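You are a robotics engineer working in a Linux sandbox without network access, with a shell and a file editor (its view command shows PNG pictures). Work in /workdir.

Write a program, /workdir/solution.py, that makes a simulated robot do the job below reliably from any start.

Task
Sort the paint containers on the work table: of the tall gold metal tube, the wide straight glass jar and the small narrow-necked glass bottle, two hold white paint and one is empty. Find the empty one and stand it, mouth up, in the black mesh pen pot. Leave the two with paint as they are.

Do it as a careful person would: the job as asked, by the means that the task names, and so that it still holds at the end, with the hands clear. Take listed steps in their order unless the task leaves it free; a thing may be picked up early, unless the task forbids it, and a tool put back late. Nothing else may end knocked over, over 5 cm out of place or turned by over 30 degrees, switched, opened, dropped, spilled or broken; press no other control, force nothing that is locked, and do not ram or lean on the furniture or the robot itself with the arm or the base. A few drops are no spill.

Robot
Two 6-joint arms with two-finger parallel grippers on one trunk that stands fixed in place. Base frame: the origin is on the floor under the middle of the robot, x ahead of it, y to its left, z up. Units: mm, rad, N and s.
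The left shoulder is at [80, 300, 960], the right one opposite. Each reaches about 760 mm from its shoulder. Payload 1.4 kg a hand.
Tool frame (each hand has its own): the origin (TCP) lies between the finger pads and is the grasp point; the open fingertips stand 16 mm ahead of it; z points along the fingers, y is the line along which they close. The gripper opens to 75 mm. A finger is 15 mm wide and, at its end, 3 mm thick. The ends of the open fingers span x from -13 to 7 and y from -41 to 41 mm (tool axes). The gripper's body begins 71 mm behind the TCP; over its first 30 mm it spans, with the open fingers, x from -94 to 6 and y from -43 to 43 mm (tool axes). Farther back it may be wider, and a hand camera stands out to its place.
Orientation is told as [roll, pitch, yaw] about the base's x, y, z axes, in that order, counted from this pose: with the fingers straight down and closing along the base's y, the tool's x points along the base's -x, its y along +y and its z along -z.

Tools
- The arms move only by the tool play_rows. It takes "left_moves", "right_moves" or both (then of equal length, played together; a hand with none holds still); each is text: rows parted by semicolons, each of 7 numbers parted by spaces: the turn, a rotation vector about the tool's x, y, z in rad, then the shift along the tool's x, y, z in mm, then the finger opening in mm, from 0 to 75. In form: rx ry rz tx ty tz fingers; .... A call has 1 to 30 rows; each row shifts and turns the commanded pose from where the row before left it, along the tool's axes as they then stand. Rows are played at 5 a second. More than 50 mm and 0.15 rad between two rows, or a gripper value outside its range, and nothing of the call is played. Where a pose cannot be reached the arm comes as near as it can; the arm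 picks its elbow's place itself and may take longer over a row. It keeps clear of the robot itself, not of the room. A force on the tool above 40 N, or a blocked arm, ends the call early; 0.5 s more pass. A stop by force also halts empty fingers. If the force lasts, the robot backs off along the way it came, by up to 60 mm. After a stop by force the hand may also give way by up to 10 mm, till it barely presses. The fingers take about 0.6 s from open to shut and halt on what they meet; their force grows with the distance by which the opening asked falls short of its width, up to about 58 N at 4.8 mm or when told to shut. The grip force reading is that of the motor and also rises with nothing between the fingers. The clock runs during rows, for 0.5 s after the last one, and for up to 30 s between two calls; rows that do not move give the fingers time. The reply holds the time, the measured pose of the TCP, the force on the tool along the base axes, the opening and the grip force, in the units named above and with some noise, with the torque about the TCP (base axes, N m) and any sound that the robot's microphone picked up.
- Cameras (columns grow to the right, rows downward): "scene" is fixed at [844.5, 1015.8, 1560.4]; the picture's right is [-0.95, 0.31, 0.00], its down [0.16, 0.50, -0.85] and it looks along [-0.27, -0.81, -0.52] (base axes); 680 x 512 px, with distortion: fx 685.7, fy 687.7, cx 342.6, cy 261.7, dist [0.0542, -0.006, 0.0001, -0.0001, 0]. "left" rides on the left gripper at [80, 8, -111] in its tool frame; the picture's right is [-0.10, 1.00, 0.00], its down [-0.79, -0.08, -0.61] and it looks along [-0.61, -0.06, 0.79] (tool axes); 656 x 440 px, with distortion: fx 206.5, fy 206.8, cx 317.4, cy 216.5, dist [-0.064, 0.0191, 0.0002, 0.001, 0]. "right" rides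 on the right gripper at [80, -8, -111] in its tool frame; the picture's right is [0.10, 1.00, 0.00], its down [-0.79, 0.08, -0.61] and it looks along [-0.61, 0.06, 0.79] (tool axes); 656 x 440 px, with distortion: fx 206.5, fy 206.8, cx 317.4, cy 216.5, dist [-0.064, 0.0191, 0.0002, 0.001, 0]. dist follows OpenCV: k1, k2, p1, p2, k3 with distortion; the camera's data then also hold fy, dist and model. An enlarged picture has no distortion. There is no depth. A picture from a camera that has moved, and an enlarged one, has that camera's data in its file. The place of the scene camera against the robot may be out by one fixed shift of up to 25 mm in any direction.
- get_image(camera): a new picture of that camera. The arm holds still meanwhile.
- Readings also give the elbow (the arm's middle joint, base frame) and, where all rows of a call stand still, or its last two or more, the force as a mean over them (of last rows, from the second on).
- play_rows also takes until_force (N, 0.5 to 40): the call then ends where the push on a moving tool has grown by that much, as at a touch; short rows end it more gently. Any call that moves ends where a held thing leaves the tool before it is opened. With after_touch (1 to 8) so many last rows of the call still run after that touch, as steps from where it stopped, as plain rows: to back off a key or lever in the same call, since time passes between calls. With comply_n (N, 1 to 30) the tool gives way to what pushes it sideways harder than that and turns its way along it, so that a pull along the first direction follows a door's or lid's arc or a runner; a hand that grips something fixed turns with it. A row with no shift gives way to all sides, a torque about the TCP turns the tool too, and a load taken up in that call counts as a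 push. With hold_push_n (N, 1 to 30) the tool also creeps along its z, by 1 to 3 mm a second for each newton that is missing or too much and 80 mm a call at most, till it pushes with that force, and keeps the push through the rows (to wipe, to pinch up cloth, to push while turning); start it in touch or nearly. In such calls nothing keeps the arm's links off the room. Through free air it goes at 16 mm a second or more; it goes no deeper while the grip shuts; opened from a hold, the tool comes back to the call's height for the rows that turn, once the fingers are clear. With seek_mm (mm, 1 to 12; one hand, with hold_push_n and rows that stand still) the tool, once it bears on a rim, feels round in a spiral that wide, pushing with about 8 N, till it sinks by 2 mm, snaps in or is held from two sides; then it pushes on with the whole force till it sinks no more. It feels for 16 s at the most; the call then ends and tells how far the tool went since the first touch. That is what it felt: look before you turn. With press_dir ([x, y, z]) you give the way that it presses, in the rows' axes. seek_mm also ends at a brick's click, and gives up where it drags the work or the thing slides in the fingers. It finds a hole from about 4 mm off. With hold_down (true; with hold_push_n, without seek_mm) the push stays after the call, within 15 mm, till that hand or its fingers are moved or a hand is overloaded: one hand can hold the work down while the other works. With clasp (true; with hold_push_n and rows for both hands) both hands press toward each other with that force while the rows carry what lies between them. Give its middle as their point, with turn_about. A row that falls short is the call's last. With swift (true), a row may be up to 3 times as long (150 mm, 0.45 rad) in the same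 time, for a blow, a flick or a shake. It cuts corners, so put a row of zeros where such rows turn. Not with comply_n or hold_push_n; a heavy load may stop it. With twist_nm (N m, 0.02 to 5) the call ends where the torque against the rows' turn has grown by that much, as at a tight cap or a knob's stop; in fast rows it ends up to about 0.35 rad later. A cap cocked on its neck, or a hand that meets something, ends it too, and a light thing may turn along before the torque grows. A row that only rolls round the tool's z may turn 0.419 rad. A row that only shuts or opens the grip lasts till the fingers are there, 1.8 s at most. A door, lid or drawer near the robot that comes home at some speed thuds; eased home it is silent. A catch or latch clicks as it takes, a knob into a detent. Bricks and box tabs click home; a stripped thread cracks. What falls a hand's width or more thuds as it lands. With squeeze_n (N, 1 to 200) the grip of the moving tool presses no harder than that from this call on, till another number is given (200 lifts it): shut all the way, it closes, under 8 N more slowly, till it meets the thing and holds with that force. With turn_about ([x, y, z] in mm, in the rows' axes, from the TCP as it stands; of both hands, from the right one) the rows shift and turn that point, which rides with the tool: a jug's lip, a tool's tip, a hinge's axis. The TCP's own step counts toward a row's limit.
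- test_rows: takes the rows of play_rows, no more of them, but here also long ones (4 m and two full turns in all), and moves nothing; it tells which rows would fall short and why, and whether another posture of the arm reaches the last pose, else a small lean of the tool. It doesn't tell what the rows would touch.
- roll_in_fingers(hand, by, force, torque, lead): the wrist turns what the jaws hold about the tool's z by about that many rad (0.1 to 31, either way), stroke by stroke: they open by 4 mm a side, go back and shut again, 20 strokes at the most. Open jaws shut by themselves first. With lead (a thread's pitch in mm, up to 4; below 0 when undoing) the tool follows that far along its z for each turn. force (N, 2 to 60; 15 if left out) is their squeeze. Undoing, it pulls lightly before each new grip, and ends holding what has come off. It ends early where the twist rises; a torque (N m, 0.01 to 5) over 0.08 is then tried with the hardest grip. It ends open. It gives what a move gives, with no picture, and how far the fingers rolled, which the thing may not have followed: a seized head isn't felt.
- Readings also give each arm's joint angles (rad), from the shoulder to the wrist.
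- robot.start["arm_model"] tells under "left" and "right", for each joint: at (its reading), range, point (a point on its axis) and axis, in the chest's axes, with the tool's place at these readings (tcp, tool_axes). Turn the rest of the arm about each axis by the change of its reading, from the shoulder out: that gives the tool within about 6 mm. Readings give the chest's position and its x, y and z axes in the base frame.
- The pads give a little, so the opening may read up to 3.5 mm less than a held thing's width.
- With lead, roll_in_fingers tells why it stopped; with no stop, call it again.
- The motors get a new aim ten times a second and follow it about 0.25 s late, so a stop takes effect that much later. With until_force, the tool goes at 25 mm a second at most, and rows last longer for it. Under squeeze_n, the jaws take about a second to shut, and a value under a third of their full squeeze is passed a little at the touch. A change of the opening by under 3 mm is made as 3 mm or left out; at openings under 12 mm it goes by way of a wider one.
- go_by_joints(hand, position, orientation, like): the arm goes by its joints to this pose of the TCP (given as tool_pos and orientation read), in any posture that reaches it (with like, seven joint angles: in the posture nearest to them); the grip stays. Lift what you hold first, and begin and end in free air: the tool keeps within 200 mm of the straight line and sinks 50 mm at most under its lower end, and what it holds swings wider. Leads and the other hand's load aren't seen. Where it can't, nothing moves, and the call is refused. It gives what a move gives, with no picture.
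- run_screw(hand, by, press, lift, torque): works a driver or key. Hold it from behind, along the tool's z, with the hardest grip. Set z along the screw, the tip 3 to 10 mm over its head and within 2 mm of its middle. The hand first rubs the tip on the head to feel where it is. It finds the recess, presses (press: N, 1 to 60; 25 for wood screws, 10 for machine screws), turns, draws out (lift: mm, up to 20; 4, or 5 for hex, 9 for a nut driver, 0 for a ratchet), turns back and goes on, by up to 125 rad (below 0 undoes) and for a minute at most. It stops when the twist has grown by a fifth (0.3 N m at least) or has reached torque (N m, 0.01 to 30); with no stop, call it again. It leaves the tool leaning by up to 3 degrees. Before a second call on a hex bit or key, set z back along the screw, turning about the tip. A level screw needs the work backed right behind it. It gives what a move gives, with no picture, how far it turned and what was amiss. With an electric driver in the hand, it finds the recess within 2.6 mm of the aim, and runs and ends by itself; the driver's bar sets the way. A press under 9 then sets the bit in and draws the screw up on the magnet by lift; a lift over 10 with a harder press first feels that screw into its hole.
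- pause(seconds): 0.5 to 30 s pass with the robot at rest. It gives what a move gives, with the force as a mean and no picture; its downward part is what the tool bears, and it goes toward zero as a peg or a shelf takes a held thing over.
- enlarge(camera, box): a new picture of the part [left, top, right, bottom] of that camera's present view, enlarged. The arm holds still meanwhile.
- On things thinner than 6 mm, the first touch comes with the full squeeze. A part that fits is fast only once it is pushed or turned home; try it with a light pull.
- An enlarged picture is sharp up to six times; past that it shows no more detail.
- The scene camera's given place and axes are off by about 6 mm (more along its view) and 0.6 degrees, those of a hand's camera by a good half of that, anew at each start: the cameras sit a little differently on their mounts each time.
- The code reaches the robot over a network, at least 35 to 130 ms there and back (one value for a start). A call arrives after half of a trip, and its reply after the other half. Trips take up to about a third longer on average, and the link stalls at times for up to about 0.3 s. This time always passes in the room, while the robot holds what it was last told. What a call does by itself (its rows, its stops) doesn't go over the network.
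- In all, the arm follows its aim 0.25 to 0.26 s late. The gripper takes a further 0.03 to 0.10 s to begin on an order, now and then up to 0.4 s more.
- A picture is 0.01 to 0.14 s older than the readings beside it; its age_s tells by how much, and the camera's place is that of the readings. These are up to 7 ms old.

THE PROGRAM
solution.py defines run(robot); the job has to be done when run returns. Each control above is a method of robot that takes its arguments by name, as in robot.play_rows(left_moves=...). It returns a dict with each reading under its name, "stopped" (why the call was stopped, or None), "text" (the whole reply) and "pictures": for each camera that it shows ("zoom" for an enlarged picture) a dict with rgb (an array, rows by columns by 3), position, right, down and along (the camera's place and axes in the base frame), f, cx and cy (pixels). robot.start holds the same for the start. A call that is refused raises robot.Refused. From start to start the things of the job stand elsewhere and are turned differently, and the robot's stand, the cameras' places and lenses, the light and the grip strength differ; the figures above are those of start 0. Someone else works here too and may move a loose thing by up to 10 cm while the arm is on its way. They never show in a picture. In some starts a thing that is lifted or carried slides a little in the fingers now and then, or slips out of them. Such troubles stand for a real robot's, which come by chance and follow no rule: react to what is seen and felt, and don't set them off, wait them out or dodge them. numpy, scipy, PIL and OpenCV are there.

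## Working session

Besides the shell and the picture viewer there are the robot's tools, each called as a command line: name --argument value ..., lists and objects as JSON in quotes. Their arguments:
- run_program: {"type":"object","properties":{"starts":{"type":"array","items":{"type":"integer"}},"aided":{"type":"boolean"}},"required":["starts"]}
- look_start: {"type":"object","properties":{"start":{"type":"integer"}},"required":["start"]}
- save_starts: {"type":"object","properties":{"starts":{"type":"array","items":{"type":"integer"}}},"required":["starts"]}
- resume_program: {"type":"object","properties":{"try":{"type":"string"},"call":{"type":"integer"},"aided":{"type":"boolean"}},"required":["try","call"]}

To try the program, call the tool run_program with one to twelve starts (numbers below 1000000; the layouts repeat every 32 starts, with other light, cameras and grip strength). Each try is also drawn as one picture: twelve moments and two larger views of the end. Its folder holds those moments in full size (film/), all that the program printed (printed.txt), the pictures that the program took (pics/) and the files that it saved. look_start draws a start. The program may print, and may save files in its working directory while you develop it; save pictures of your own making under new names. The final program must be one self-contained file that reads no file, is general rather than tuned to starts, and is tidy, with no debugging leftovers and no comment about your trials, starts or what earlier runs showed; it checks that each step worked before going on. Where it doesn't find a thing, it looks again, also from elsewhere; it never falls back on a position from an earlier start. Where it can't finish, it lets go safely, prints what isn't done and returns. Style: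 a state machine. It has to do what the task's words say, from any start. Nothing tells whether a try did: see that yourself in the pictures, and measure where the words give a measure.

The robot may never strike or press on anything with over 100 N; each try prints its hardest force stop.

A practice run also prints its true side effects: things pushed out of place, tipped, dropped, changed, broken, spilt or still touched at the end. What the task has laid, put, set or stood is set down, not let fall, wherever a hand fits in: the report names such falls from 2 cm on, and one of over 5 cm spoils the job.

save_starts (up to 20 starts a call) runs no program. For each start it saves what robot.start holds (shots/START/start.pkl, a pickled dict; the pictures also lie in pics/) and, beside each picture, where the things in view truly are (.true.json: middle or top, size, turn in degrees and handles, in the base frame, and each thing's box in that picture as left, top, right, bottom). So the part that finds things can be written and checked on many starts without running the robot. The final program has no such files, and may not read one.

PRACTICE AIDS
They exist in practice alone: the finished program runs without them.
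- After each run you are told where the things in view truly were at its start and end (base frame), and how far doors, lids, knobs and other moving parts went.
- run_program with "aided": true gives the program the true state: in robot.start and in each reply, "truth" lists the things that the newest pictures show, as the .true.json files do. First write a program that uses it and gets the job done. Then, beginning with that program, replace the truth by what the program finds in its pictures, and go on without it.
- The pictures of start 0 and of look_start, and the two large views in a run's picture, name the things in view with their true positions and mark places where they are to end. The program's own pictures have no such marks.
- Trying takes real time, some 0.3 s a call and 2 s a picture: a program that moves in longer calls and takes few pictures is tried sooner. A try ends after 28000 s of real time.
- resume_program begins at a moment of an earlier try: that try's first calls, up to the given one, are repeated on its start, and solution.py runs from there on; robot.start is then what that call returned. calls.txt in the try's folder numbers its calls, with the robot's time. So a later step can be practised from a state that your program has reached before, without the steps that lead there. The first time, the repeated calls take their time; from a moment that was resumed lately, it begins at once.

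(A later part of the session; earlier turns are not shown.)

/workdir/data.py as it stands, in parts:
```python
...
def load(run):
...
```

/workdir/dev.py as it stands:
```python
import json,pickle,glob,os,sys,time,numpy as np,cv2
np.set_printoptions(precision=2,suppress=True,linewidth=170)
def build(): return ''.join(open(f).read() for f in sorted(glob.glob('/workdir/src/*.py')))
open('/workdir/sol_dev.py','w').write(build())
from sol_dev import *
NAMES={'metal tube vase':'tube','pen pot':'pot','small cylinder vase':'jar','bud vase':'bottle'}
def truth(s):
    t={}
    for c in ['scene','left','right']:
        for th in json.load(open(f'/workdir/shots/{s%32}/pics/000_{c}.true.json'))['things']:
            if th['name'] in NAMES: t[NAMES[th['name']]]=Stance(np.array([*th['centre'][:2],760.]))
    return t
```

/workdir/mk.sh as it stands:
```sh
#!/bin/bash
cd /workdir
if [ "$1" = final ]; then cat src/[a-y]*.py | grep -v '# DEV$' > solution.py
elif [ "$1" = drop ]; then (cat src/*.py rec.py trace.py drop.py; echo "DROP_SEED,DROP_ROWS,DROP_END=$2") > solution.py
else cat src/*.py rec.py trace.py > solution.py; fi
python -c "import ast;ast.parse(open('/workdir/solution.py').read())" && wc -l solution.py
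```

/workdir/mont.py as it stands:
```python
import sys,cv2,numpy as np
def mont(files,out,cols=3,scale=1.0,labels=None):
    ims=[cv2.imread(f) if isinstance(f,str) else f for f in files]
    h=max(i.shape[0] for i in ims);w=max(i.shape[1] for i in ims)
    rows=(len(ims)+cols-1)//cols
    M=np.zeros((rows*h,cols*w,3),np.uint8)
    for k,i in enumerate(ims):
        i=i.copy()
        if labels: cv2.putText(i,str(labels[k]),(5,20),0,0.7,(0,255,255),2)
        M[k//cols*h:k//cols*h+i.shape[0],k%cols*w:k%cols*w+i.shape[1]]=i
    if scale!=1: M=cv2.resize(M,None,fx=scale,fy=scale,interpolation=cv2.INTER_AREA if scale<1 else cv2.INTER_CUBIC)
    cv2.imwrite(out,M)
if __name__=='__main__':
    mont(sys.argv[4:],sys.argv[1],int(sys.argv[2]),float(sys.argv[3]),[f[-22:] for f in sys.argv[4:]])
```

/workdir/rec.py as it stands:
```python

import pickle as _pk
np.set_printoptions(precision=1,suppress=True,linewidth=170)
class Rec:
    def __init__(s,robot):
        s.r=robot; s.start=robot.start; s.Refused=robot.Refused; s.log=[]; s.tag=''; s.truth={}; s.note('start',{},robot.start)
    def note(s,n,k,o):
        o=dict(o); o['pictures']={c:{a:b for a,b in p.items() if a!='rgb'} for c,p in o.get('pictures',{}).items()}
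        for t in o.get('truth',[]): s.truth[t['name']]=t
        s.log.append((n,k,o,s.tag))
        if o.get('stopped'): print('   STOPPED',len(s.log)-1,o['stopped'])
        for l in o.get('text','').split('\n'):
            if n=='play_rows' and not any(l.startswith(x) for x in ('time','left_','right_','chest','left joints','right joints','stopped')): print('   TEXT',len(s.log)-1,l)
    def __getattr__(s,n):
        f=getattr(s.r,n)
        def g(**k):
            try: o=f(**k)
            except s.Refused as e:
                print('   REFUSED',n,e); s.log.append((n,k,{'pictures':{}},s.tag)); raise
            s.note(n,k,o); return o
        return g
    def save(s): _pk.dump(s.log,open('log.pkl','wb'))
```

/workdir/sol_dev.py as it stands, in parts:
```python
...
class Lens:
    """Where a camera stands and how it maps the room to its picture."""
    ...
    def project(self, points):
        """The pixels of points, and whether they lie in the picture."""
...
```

run_program --starts '[0,1,4,5,6,7,10,11,12,14,15,17]' --aided true

```text
start 0: the program ran to its end; ended at 49 s after 39 calls; force stops 0; side effects: none; picture: runs/015_start0/film.png
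truly, at the start (base frame, mm): metal tube vase middle [702.0, 143.0, 865.0], turned 58.0 degrees; pen pot middle [653.0, 15.0, 809.0], turned 17.0 degrees; bud vase middle [551.0, -195.0, 835.0], turned 14.0 degrees; small cylinder vase middle [502.0, 331.0, 837.0], turned 0.0 degrees; stapler arm middle [650.0, -201.0, 801.0], turned to -0.0 degrees (shut 0.0, open 9.0); stapler middle [650.0, -200.0, 776.0], turned -96.0 degrees; message card middle [720.0, 270.0, 760.0], its own corners [[779.0, 314.0, 760.0], [653.0, 301.0, 760.0], [661.0, 226.0, 760.0], [787.0, 239.0, 760.0]], 100% lying open; tape dispenser middle [740.0, -200.0, 796.0], turned -80.0 degrees
truly, at the end (base frame, mm): metal tube vase middle [697.0, 143.0, 865.0], turned 59.0 degrees; pen pot middle [653.0, 15.0, 809.0], turned 17.0 degrees; bud vase middle [551.0, -195.0, 835.0], turned 14.0 degrees; small cylinder vase middle [502.0, 331.0, 837.0], turned 0.0 degrees; stapler arm middle [650.0, -201.0, 801.0], turned to -0.0 degrees (shut 0.0, open 9.0); stapler middle [650.0, -200.0, 776.0], turned -96.0 degrees; message card middle [720.0, 270.0, 760.0], its own corners [[779.0, 314.0, 760.0], [653.0, 301.0, 760.0], [661.0, 226.0, 760.0], [787.0, 239.0, 760.0]], 100% lying open; tape dispenser middle [740.0, -200.0, 796.0], turned -80.0 degrees; ball of twine middle [860.0, -70.0, 795.0], turned -90.0 degrees
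truly, parts that move: stapler arm turns from 0 (shut) to 9 (open) degrees: -0 at the start, -0 to -0 on the way, -0 at the end; small spray bottle trigger turns from 0 (shut) to 20 (open) degrees: -0 at the start, -0 to -0 on the way, -0 at the end
DROP z112 d140 op0 RAI SUR PLA APP REA GRA LIF CAR
[]

start 1: the program ran to its end; ended at 49 s after 40 calls; force stops 0; side effects: none; picture: runs/015_start1/film.png
truly, at the start (base frame, mm): metal tube vase middle [668.0, 86.0, 865.0], turned -173.0 degrees; pen pot middle [637.0, -123.0, 809.0], turned 90.0 degrees; bud vase middle [487.0, -109.0, 835.0], turned -80.0 degrees; small cylinder vase middle [542.0, 118.0, 837.0], turned 167.0 degrees; stapler arm middle [600.0, -301.0, 801.0], turned to -0.0 degrees (shut 0.0, open 9.0); stapler middle [600.0, -300.0, 776.0], turned -96.0 degrees; tape dispenser middle [690.0, -300.0, 796.0], turned -80.0 degrees; message card middle [670.0, 170.0, 760.0], its own corners [[729.0, 214.0, 760.0], [603.0, 201.0, 760.0], [611.0, 126.0, 760.0], [737.0, 139.0, 760.0]], 100% lying open; small spray bottle middle [830.0, -320.0, 872.0], turned -180.0 degrees; ball of twine middle [810.0, -170.0, 795.0], turned -90.0 degrees
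truly, at the end (base frame, mm): metal tube vase middle [527.0, 24.0, 784.0], turned -54.0 degrees; pen pot middle [637.0, -123.0, 809.0], turned 90.0 degrees; bud vase middle [487.0, -109.0, 835.0], turned -80.0 degrees; small cylinder vase middle [542.0, 118.0, 837.0], turned 167.0 degrees; stapler arm middle [600.0, -301.0, 801.0], turned to -0.0 degrees (shut 0.0, open 9.0); stapler middle [600.0, -300.0, 776.0], turned -96.0 degrees; tape dispenser middle [690.0, -300.0, 796.0], turned -80.0 degrees; message card middle [670.0, 170.0, 760.0], its own corners [[729.0, 214.0, 760.0], [603.0, 201.0, 760.0], [611.0, 126.0, 760.0], [737.0, 139.0, 760.0]], 100% lying open; small spray bottle middle [830.0, -320.0, 872.0], turned -180.0 degrees; ball of twine middle [810.0, -170.0, 795.0], turned -90.0 degrees; small spray bottle trigger middle [861.0, -320.0, 940.0], turned to -0.0 degrees (shut 0.0, open 20.0)
truly, parts that move: stapler arm turns from 0 (shut) to 9 (open) degrees: -0 at the start, -0 to -0 on the way, -0 at the end; small spray bottle trigger turns from 0 (shut) to 20 (open) degrees: -0 at the start, -0 to -0 on the way, -0 at the end
   TEXT 36 heard: thud
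DROP z161 d198 op0 RAI SUR PLA APP REA GRA LIF CAR
[('metal', 91)]

start 4: the program ran to its end; ended at 50 s after 40 calls; force stops 0; side effects: none; picture: runs/015_start4/film.png
truly, at the start (base frame, mm): metal tube vase middle [493.0, 95.0, 865.0], turned -56.0 degrees; pen pot middle [609.0, 25.0, 809.0], turned 140.0 degrees; bud vase middle [493.0, -19.0, 835.0], turned 21.0 degrees; small cylinder vase middle [560.0, 230.0, 837.0], turned 42.0 degrees; stapler arm middle [650.0, -301.0, 801.0], turned to -0.0 degrees (shut 0.0, open 9.0); stapler middle [650.0, -300.0, 776.0], turned -96.0 degrees; tape dispenser middle [740.0, -300.0, 796.0], turned -80.0 degrees; message card middle [720.0, 170.0, 760.0], its own corners [[779.0, 214.0, 760.0], [653.0, 201.0, 760.0], [661.0, 126.0, 760.0], [787.0, 139.0, 760.0]], 100% lying open
truly, at the end (base frame, mm): metal tube vase middle [-122.0, 186.0, 69.0], turned -96.0 degrees; pen pot middle [609.0, 25.0, 809.0], turned 140.0 degrees; bud vase middle [493.0, -19.0, 835.0], turned 21.0 degrees; small cylinder vase middle [560.0, 230.0, 837.0], turned 42.0 degrees; stapler arm middle [650.0, -301.0, 801.0], turned to -0.0 degrees (shut 0.0, open 9.0); stapler middle [650.0, -300.0, 776.0], turned -96.0 degrees; tape dispenser middle [740.0, -300.0, 796.0], turned -80.0 degrees; ball of twine middle [860.0, -170.0, 795.0], turned -90.0 degrees; message card middle [720.0, 170.0, 760.0], its own corners [[779.0, 214.0, 760.0], [653.0, 201.0, 760.0], [661.0, 126.0, 760.0], [787.0, 139.0, 760.0]], 100% lying open; small spray bottle middle [880.0, -320.0, 872.0], turned -180.0 degrees; small spray bottle trigger middle [911.0, -320.0, 940.0], turned to -0.0 degrees (shut 0.0, open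 20.0)
truly, parts that move: stapler arm turns from 0 (shut) to 9 (open) degrees: -0 at the start, -0 to -0 on the way, -0 at the end; small spray bottle trigger turns from 0 (shut) to 20 (open) degrees: -0 at the start, -0 to -0 on the way, -0 at the end
   TEXT 36 heard: thud, thud
DROP z165 d31 op0 RAI SUR PLA APP REA GRA LIF CAR
[('metal', 91)]

start 5: the program ran to its end; ended at 53 s after 43 calls; force stops 0; side effects: gold vase was dropped, not set down; picture: runs/015_start5/film.png
truly, at the start (base frame, mm): metal tube vase middle [696.0, -5.0, 865.0], turned 80.0 degrees; pen pot middle [702.0, -103.0, 809.0], turned -80.0 degrees; bud vase middle [530.0, -44.0, 835.0], turned -166.0 degrees; small cylinder vase middle [533.0, 67.0, 837.0], turned 175.0 degrees; stapler arm middle [650.0, -251.0, 801.0], turned to -0.0 degrees (shut 0.0, open 9.0); stapler middle [650.0, -250.0, 776.0], turned -96.0 degrees; message card middle [720.0, 220.0, 760.0], its own corners [[779.0, 264.0, 760.0], [653.0, 251.0, 760.0], [661.0, 176.0, 760.0], [787.0, 189.0, 760.0]], 100% lying open; tape dispenser middle [740.0, -250.0, 796.0], turned -80.0 degrees
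truly, at the end (base frame, mm): metal tube vase middle [547.0, -210.0, 784.0], turned 161.0 degrees; pen pot middle [702.0, -103.0, 809.0], turned -80.0 degrees; bud vase middle [530.0, -44.0, 835.0], turned -166.0 degrees; small cylinder vase middle [533.0, 67.0, 837.0], turned 175.0 degrees; stapler arm middle [650.0, -251.0, 801.0], turned to -0.0 degrees (shut 0.0, open 9.0); message card middle [720.0, 220.0, 760.0], its own corners [[779.0, 264.0, 760.0], [653.0, 251.0, 760.0], [661.0, 176.0, 760.0], [787.0, 189.0, 760.0]], 100% lying open; stapler middle [650.0, -250.0, 776.0], turned -96.0 degrees; small spray bottle trigger middle [911.0, -270.0, 940.0], turned to -0.0 degrees (shut 0.0, open 20.0)
truly, parts that move: stapler arm turns from 0 (shut) to 9 (open) degrees: -0 at the start, -0 to -0 on the way, -0 at the end; small spray bottle trigger turns from 0 (shut) to 20 (open) degrees: -0 at the start, -0 to -0 on the way, -0 at the end
   TEXT 39 heard: thud
DROP z208 d71 op0 RAI SUR PLA APP REA GRA LIF CAR
[('metal', 91)]

start 6: the program ran to its end; ended at 53 s after 44 calls; force stops 0; side effects: gold vase was dropped, not set down; picture: runs/015_start6/film.png
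truly, at the start (base frame, mm): metal tube vase middle [581.0, 7.0, 865.0], turned 54.0 degrees; pen pot middle [714.0, -152.0, 809.0], turned 140.0 degrees; bud vase middle [545.0, -232.0, 835.0], turned -34.0 degrees; small cylinder vase middle [553.0, 199.0, 837.0], turned 20.0 degrees; stapler arm middle [700.0, -301.0, 801.0], turned to -0.0 degrees (shut 0.0, open 9.0); stapler middle [700.0, -300.0, 776.0], turned -96.0 degrees; tape dispenser middle [790.0, -300.0, 796.0], turned -80.0 degrees; message card middle [770.0, 170.0, 760.0], its own corners [[829.0, 214.0, 760.0], [703.0, 201.0, 760.0], [711.0, 126.0, 760.0], [837.0, 139.0, 760.0]], 100% lying open
truly, at the end (base frame, mm): metal tube vase middle [777.0, -102.0, 784.0], turned 72.0 degrees; pen pot middle [714.0, -152.0, 809.0], turned 140.0 degrees; bud vase middle [545.0, -232.0, 835.0], turned -34.0 degrees; small cylinder vase middle [553.0, 199.0, 837.0], turned 20.0 degrees; message card middle [770.0, 170.0, 760.0], its own corners [[829.0, 214.0, 760.0], [703.0, 201.0, 760.0], [711.0, 126.0, 760.0], [837.0, 139.0, 760.0]], 100% lying open; stapler arm middle [700.0, -301.0, 801.0], turned to -0.0 degrees (shut 0.0, open 9.0); stapler middle [700.0, -300.0, 776.0], turned -96.0 degrees
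truly, parts that move: stapler arm turns from 0 (shut) to 9 (open) degrees: -0 at the start, -0 to -0 on the way, -0 at the end; small spray bottle trigger turns from 0 (shut) to 20 (open) degrees: -0 at the start, -0 to -0 on the way, -0 at the end
   TEXT 40 heard: thud
DROP z170 d72 op0 RAI SUR PLA APP REA GRA LIF CAR
[('metal', 91)]

start 7: the program ran to its end; ended at 56 s after 49 calls; force stops 0; side effects: gold vase is still touched; picture: runs/015_start7/film.png
truly, at the start (base frame, mm): metal tube vase middle [536.0, -68.0, 865.0], turned -128.0 degrees; pen pot middle [735.0, -45.0, 809.0], turned 75.0 degrees; bud vase middle [564.0, -250.0, 835.0], turned -172.0 degrees; small cylinder vase middle [563.0, 283.0, 837.0], turned 92.0 degrees; stapler arm middle [650.0, -301.0, 801.0], turned to -0.0 degrees (shut 0.0, open 9.0); stapler middle [650.0, -300.0, 776.0], turned -96.0 degrees; tape dispenser middle [740.0, -300.0, 796.0], turned -80.0 degrees; message card middle [720.0, 170.0, 760.0], its own corners [[779.0, 214.0, 760.0], [653.0, 201.0, 760.0], [661.0, 126.0, 760.0], [787.0, 139.0, 760.0]], 100% lying open
truly, at the end (base frame, mm): metal tube vase middle [631.0, -50.0, 943.0], turned -109.0 degrees; pen pot middle [734.0, -45.0, 809.0], turned 75.0 degrees; bud vase middle [564.0, -250.0, 835.0], turned -172.0 degrees; small cylinder vase middle [563.0, 283.0, 837.0], turned 92.0 degrees; message card middle [720.0, 170.0, 760.0], its own corners [[779.0, 214.0, 760.0], [653.0, 201.0, 760.0], [661.0, 126.0, 760.0], [787.0, 139.0, 760.0]], 100% lying open; ball of twine middle [860.0, -170.0, 795.0], turned -90.0 degrees; stapler arm middle [650.0, -301.0, 801.0], turned to -0.0 degrees (shut 0.0, open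 9.0); small spray bottle trigger middle [911.0, -320.0, 940.0], turned to -0.0 degrees (shut 0.0, open 20.0); tape dispenser middle [740.0, -300.0, 796.0], turned -80.0 degrees; small spray bottle middle [880.0, -320.0, 872.0], turned -180.0 degrees; stapler middle [650.0, -300.0, 776.0], turned -96.0 degrees
truly, parts that move: stapler arm turns from 0 (shut) to 9 (open) degrees: -0 at the start, -0 to -0 on the way, -0 at the end; small spray bottle trigger turns from 0 (shut) to 20 (open) degrees: -0 at the start, -0 to -0 on the way, -0 at the end
DROP z164 d10 op45 RAI SUR PLA APP REA GRA LIF CAR
[('metal', 27)]

start 10: the program ran to its end; ended at 49 s after 43 calls; force stops 0; side effects: none; picture: runs/015_start10/film.png
truly, at the start (base frame, mm): metal tube vase middle [589.0, 20.0, 865.0], turned -17.0 degrees; pen pot middle [690.0, -53.0, 809.0], turned 164.0 degrees; bud vase middle [487.0, 14.0, 835.0], turned 151.0 degrees; small cylinder vase middle [546.0, 294.0, 837.0], turned -161.0 degrees; stapler arm middle [650.0, -251.0, 801.0], turned to -0.0 degrees (shut 0.0, open 9.0); stapler middle [650.0, -250.0, 776.0], turned -96.0 degrees; message card middle [720.0, 220.0, 760.0], its own corners [[779.0, 264.0, 760.0], [653.0, 251.0, 760.0], [661.0, 176.0, 760.0], [787.0, 189.0, 760.0]], 100% lying open; tape dispenser middle [740.0, -250.0, 796.0], turned -80.0 degrees
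truly, at the end (base frame, mm): metal tube vase middle [762.0, 55.0, 784.0], turned -65.0 degrees; pen pot middle [691.0, -53.0, 809.0], turned 163.0 degrees; bud vase middle [487.0, 14.0, 835.0], turned 151.0 degrees; small cylinder vase middle [546.0, 294.0, 837.0], turned -161.0 degrees; message card middle [720.0, 220.0, 760.0], its own corners [[779.0, 264.0, 760.0], [653.0, 251.0, 760.0], [661.0, 176.0, 760.0], [787.0, 189.0, 760.0]], 100% lying open; stapler arm middle [650.0, -251.0, 801.0], turned to -0.0 degrees (shut 0.0, open 9.0); small spray bottle trigger middle [911.0, -270.0, 940.0], turned to -0.0 degrees (shut 0.0, open 20.0)
truly, parts that move: stapler arm turns from 0 (shut) to 9 (open) degrees: -0 at the start, -0 to -0 on the way, -0 at the end; small spray bottle trigger turns from 0 (shut) to 20 (open) degrees: -0 at the start, -0 to -0 on the way, -0 at the end
   TEXT 39 heard: thud
DROP z162 d49 op0 RAI SUR PLA APP REA GRA LIF CAR
[('metal', 91)]

start 11: the program ran to its end; ended at 48 s after 40 calls; force stops 0; side effects: none; picture: runs/015_start11/film.png
truly, at the start (base frame, mm): metal tube vase middle [637.0, 121.0, 865.0], turned 84.0 degrees; pen pot middle [606.0, -32.0, 809.0], turned 61.0 degrees; bud vase middle [499.0, -149.0, 835.0], turned 22.0 degrees; small cylinder vase middle [552.0, 271.0, 837.0], turned -15.0 degrees; stapler arm middle [650.0, -201.0, 801.0], turned to -0.0 degrees (shut 0.0, open 9.0); stapler middle [650.0, -200.0, 776.0], turned -96.0 degrees; message card middle [720.0, 270.0, 760.0], its own corners [[779.0, 314.0, 760.0], [653.0, 301.0, 760.0], [661.0, 226.0, 760.0], [787.0, 239.0, 760.0]], 100% lying open; tape dispenser middle [740.0, -200.0, 796.0], turned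 -80.0 degrees
truly, at the end (base frame, mm): metal tube vase middle [502.0, 210.0, 784.0], turned -112.0 degrees; pen pot middle [606.0, -32.0, 809.0], turned 61.0 degrees; bud vase middle [499.0, -149.0, 835.0], turned 22.0 degrees; small cylinder vase middle [552.0, 271.0, 837.0], turned -15.0 degrees; stapler arm middle [650.0, -201.0, 801.0], turned to -0.0 degrees (shut 0.0, open 9.0); stapler middle [650.0, -200.0, 776.0], turned -96.0 degrees; message card middle [720.0, 270.0, 760.0], its own corners [[779.0, 314.0, 760.0], [653.0, 301.0, 760.0], [661.0, 226.0, 760.0], [787.0, 239.0, 760.0]], 100% lying open; tape dispenser middle [740.0, -200.0, 796.0], turned -80.0 degrees
truly, parts that move: stapler arm turns from 0 (shut) to 9 (open) degrees: -0 at the start, -0 to -0 on the way, -0 at the end; small spray bottle trigger turns from 0 (shut) to 20 (open) degrees: -0 at the start, -0 to -0 on the way, -0 at the end
   TEXT 36 heard: thud
DROP z159 d154 op0 RAI SUR PLA APP REA GRA LIF CAR
[('metal', 91)]

start 12: the program ran to its end; ended at 45 s after 38 calls; force stops 0; side effects: none; picture: runs/015_start12/film.png
truly, at the start (base frame, mm): metal tube vase middle [537.0, 199.0, 865.0], turned -11.0 degrees; pen pot middle [626.0, 37.0, 809.0], turned 169.0 degrees; bud vase middle [494.0, 87.0, 835.0], turned 161.0 degrees; small cylinder vase middle [580.0, 327.0, 837.0], turned -71.0 degrees; stapler arm middle [650.0, -201.0, 801.0], turned to -0.0 degrees (shut 0.0, open 9.0); stapler middle [650.0, -200.0, 776.0], turned -96.0 degrees; message card middle [720.0, 270.0, 760.0], its own corners [[779.0, 314.0, 760.0], [653.0, 301.0, 760.0], [661.0, 226.0, 760.0], [787.0, 239.0, 760.0]], 100% lying open; tape dispenser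 middle [740.0, -200.0, 796.0], turned -80.0 degrees
truly, at the end (base frame, mm): metal tube vase middle [179.0, -65.0, 70.0], turned -8.0 degrees; pen pot middle [626.0, 37.0, 809.0], turned 169.0 degrees; bud vase middle [494.0, 87.0, 835.0], turned 161.0 degrees; small cylinder vase middle [580.0, 327.0, 837.0], turned -71.0 degrees; stapler arm middle [650.0, -201.0, 801.0], turned to -0.0 degrees (shut 0.0, open 9.0); stapler middle [650.0, -200.0, 776.0], turned -96.0 degrees; message card middle [720.0, 270.0, 760.0], its own corners [[779.0, 314.0, 760.0], [653.0, 301.0, 760.0], [661.0, 226.0, 760.0], [787.0, 239.0, 760.0]], 100% lying open; tape dispenser middle [740.0, -200.0, 796.0], turned -80.0 degrees
truly, parts that move: stapler arm turns from 0 (shut) to 9 (open) degrees: -0 at the start, -0 to -0 on the way, -0 at the end
   TEXT 34 heard: thud
DROP z109 d178 op0 RAI SUR PLA APP REA GRA LIF CAR
[('metal', 90)]

start 14: the program ran to its end; ended at 53 s after 44 calls; force stops 0; side effects: none; picture: runs/015_start14/film.png
truly, at the start (base frame, mm): metal tube vase middle [591.0, 31.0, 865.0], turned 0.0 degrees; pen pot middle [696.0, -88.0, 809.0], turned 146.0 degrees; bud vase middle [550.0, -208.0, 835.0], turned -61.0 degrees; small cylinder vase middle [515.0, 340.0, 837.0], turned 25.0 degrees; stapler arm middle [650.0, -251.0, 801.0], turned to -0.0 degrees (shut 0.0, open 9.0); stapler middle [650.0, -250.0, 776.0], turned -96.0 degrees; message card middle [720.0, 220.0, 760.0], its own corners [[779.0, 264.0, 760.0], [653.0, 251.0, 760.0], [661.0, 176.0, 760.0], [787.0, 189.0, 760.0]], 100% lying open; tape dispenser middle [740.0, -250.0, 796.0], turned -80.0 degrees
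truly, at the end (base frame, mm): metal tube vase middle [610.0, 8.0, 865.0], turned -7.0 degrees; pen pot middle [696.0, -88.0, 809.0], turned 146.0 degrees; bud vase middle [550.0, -208.0, 835.0], turned -61.0 degrees; small cylinder vase middle [515.0, 340.0, 837.0], turned 25.0 degrees; message card middle [720.0, 220.0, 760.0], its own corners [[779.0, 264.0, 760.0], [653.0, 251.0, 760.0], [661.0, 176.0, 760.0], [787.0, 189.0, 760.0]], 100% lying open; stapler arm middle [650.0, -251.0, 801.0], turned to -0.0 degrees (shut 0.0, open 9.0); stapler middle [650.0, -250.0, 776.0], turned -96.0 degrees; tape dispenser middle [740.0, -250.0, 796.0], turned -80.0 degrees; ball of twine middle [860.0, -120.0, 795.0], turned -90.0 degrees
truly, parts that move: stapler arm turns from 0 (shut) to 9 (open) degrees: -0 at the start, -0 to -0 on the way, -0 at the end; small spray bottle trigger turns from 0 (shut) to 20 (open) degrees: -0 at the start, -0 to -0 on the way, -0 at the end
   TEXT 40 heard: thud
DROP z174 d93 op0 RAI SUR PLA APP REA GRA LIF CAR
[]

start 15: the program ran to its end; ended at 57 s after 48 calls; force stops 0; side effects: none; picture: runs/015_start15/film.png
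truly, at the start (base frame, mm): metal tube vase middle [517.0, 98.0, 865.0], turned -144.0 degrees; pen pot middle [731.0, 96.0, 809.0], turned 126.0 degrees; bud vase middle [658.0, -103.0, 835.0], turned 89.0 degrees; small cylinder vase middle [507.0, 213.0, 837.0], turned 173.0 degrees; stapler arm middle [650.0, -251.0, 801.0], turned to -0.0 degrees (shut 0.0, open 9.0); stapler middle [650.0, -250.0, 776.0], turned -96.0 degrees; message card middle [720.0, 220.0, 760.0], its own corners [[779.0, 264.0, 760.0], [653.0, 251.0, 760.0], [661.0, 176.0, 760.0], [787.0, 189.0, 760.0]], 100% lying open; tape dispenser middle [740.0, -250.0, 796.0], turned -80.0 degrees
truly, at the end (base frame, mm): metal tube vase middle [685.0, -42.0, 784.0], turned 69.0 degrees; pen pot middle [775.0, 100.0, 809.0], turned 133.0 degrees; bud vase middle [658.0, -104.0, 835.0], turned 89.0 degrees; small cylinder vase middle [507.0, 213.0, 837.0], turned 173.0 degrees; stapler arm middle [650.0, -251.0, 801.0], turned to -0.0 degrees (shut 0.0, open 9.0); stapler middle [650.0, -250.0, 776.0], turned -96.0 degrees; tape dispenser middle [740.0, -250.0, 796.0], turned -80.0 degrees; message card middle [720.0, 220.0, 760.0], its own corners [[779.0, 264.0, 760.0], [653.0, 251.0, 760.0], [661.0, 176.0, 760.0], [787.0, 189.0, 760.0]], 100% lying open; ball of twine middle [860.0, -120.0, 795.0], turned -90.0 degrees; small spray bottle trigger middle [911.0, -270.0, 940.0], turned to -0.0 degrees (shut 0.0, open 20.0); small spray bottle middle [880.0, -270.0, 872.0], turned -180.0 degrees
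truly, parts that move: stapler arm turns from 0 (shut) to 9 (open) degrees: -0 at the start, -0 to -0 on the way, -0 at the end; small spray bottle trigger turns from 0 (shut) to 20 (open) degrees: -0 at the start, -0 to -0 on the way, -0 at the end
   TEXT 44 heard: thud
DROP z168 d59 op0 RAI SUR PLA APP REA GRA LIF CAR
[('metal', 91)]

start 17: the program ran to its end; ended at 53 s after 44 calls; force stops 0; side effects: gold vase was dropped, not set down; picture: runs/015_start17/film.png
truly, at the start (base frame, mm): metal tube vase middle [491.0, 131.0, 865.0], turned 135.0 degrees; pen pot middle [630.0, -63.0, 809.0], turned -61.0 degrees; bud vase middle [486.0, 26.0, 835.0], turned -34.0 degrees; small cylinder vase middle [506.0, 294.0, 837.0], turned 119.0 degrees; stapler arm middle [650.0, -251.0, 801.0], turned to -0.0 degrees (shut 0.0, open 9.0); stapler middle [650.0, -250.0, 776.0], turned -96.0 degrees; message card middle [720.0, 220.0, 760.0], its own corners [[779.0, 264.0, 760.0], [653.0, 251.0, 760.0], [661.0, 176.0, 760.0], [787.0, 189.0, 760.0]], 100% lying open; tape dispenser middle [740.0, -250.0, 796.0], turned -80.0 degrees
truly, at the end (base frame, mm): metal tube vase middle [504.0, 108.0, 865.0], turned 136.0 degrees; pen pot middle [630.0, -63.0, 809.0], turned -61.0 degrees; bud vase middle [485.0, 25.0, 835.0], turned -33.0 degrees; small cylinder vase middle [506.0, 294.0, 837.0], turned 119.0 degrees
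truly, parts that move: stapler arm turns from 0 (shut) to 9 (open) degrees: -0 at the start, -0 to -0 on the way, -0 at the end
   TEXT 40 heard: thud
DROP z236 d165 op0 RAI SUR PLA APP REA GRA LIF CAR
[]
```

```bash
cd /workdir; ./mk.sh; python - <<'E'
from dev import *
from mont import mont
ims=[];lab=[]
for s in (1,5,6,10,11,15):
    d=f'/workdir/runs/015_start{s}';L=pickle.load(open(d+'/log.pkl','rb'));o=L[-1][2]
    t=[t for t in o['truth'] if t['name'].startswith('metal')][0];print(s,t)
    f=sorted(glob.glob(d+'/pics/*scene.png'))[-1];im=cv2.imread(f);p=dict(o['pictures']['scene'],rgb=im)
    u,v=Lens(p).project(np.array(t['centre']))[0].astype(int)
    im=cv2.copyMakeBorder(im,90,90,90,90,0)[v:v+180,u:u+180]
    ims.append(cv2.resize((255*(im/255.)**.7).astype(np.uint8),None,fx=2.3,fy=2.3,interpolation=cv2.INTER_CUBIC));lab.append(str(s))
mont(ims,'v/lying.png',3,1,lab)
E
```

```text
1438 solution.py
1 {'name': 'metal tube vase', 'centre': [527.0, 24.0, 784.0], 'size': [50.0, 50.0, 210.0], 'yaw': -54.0, 'tilt': 91, 'foot_top_z': [750.0, 818.0]}Traceback (most recent call last):
  File "<stdin>", line 7, in <module>
KeyError: 'scene'
```

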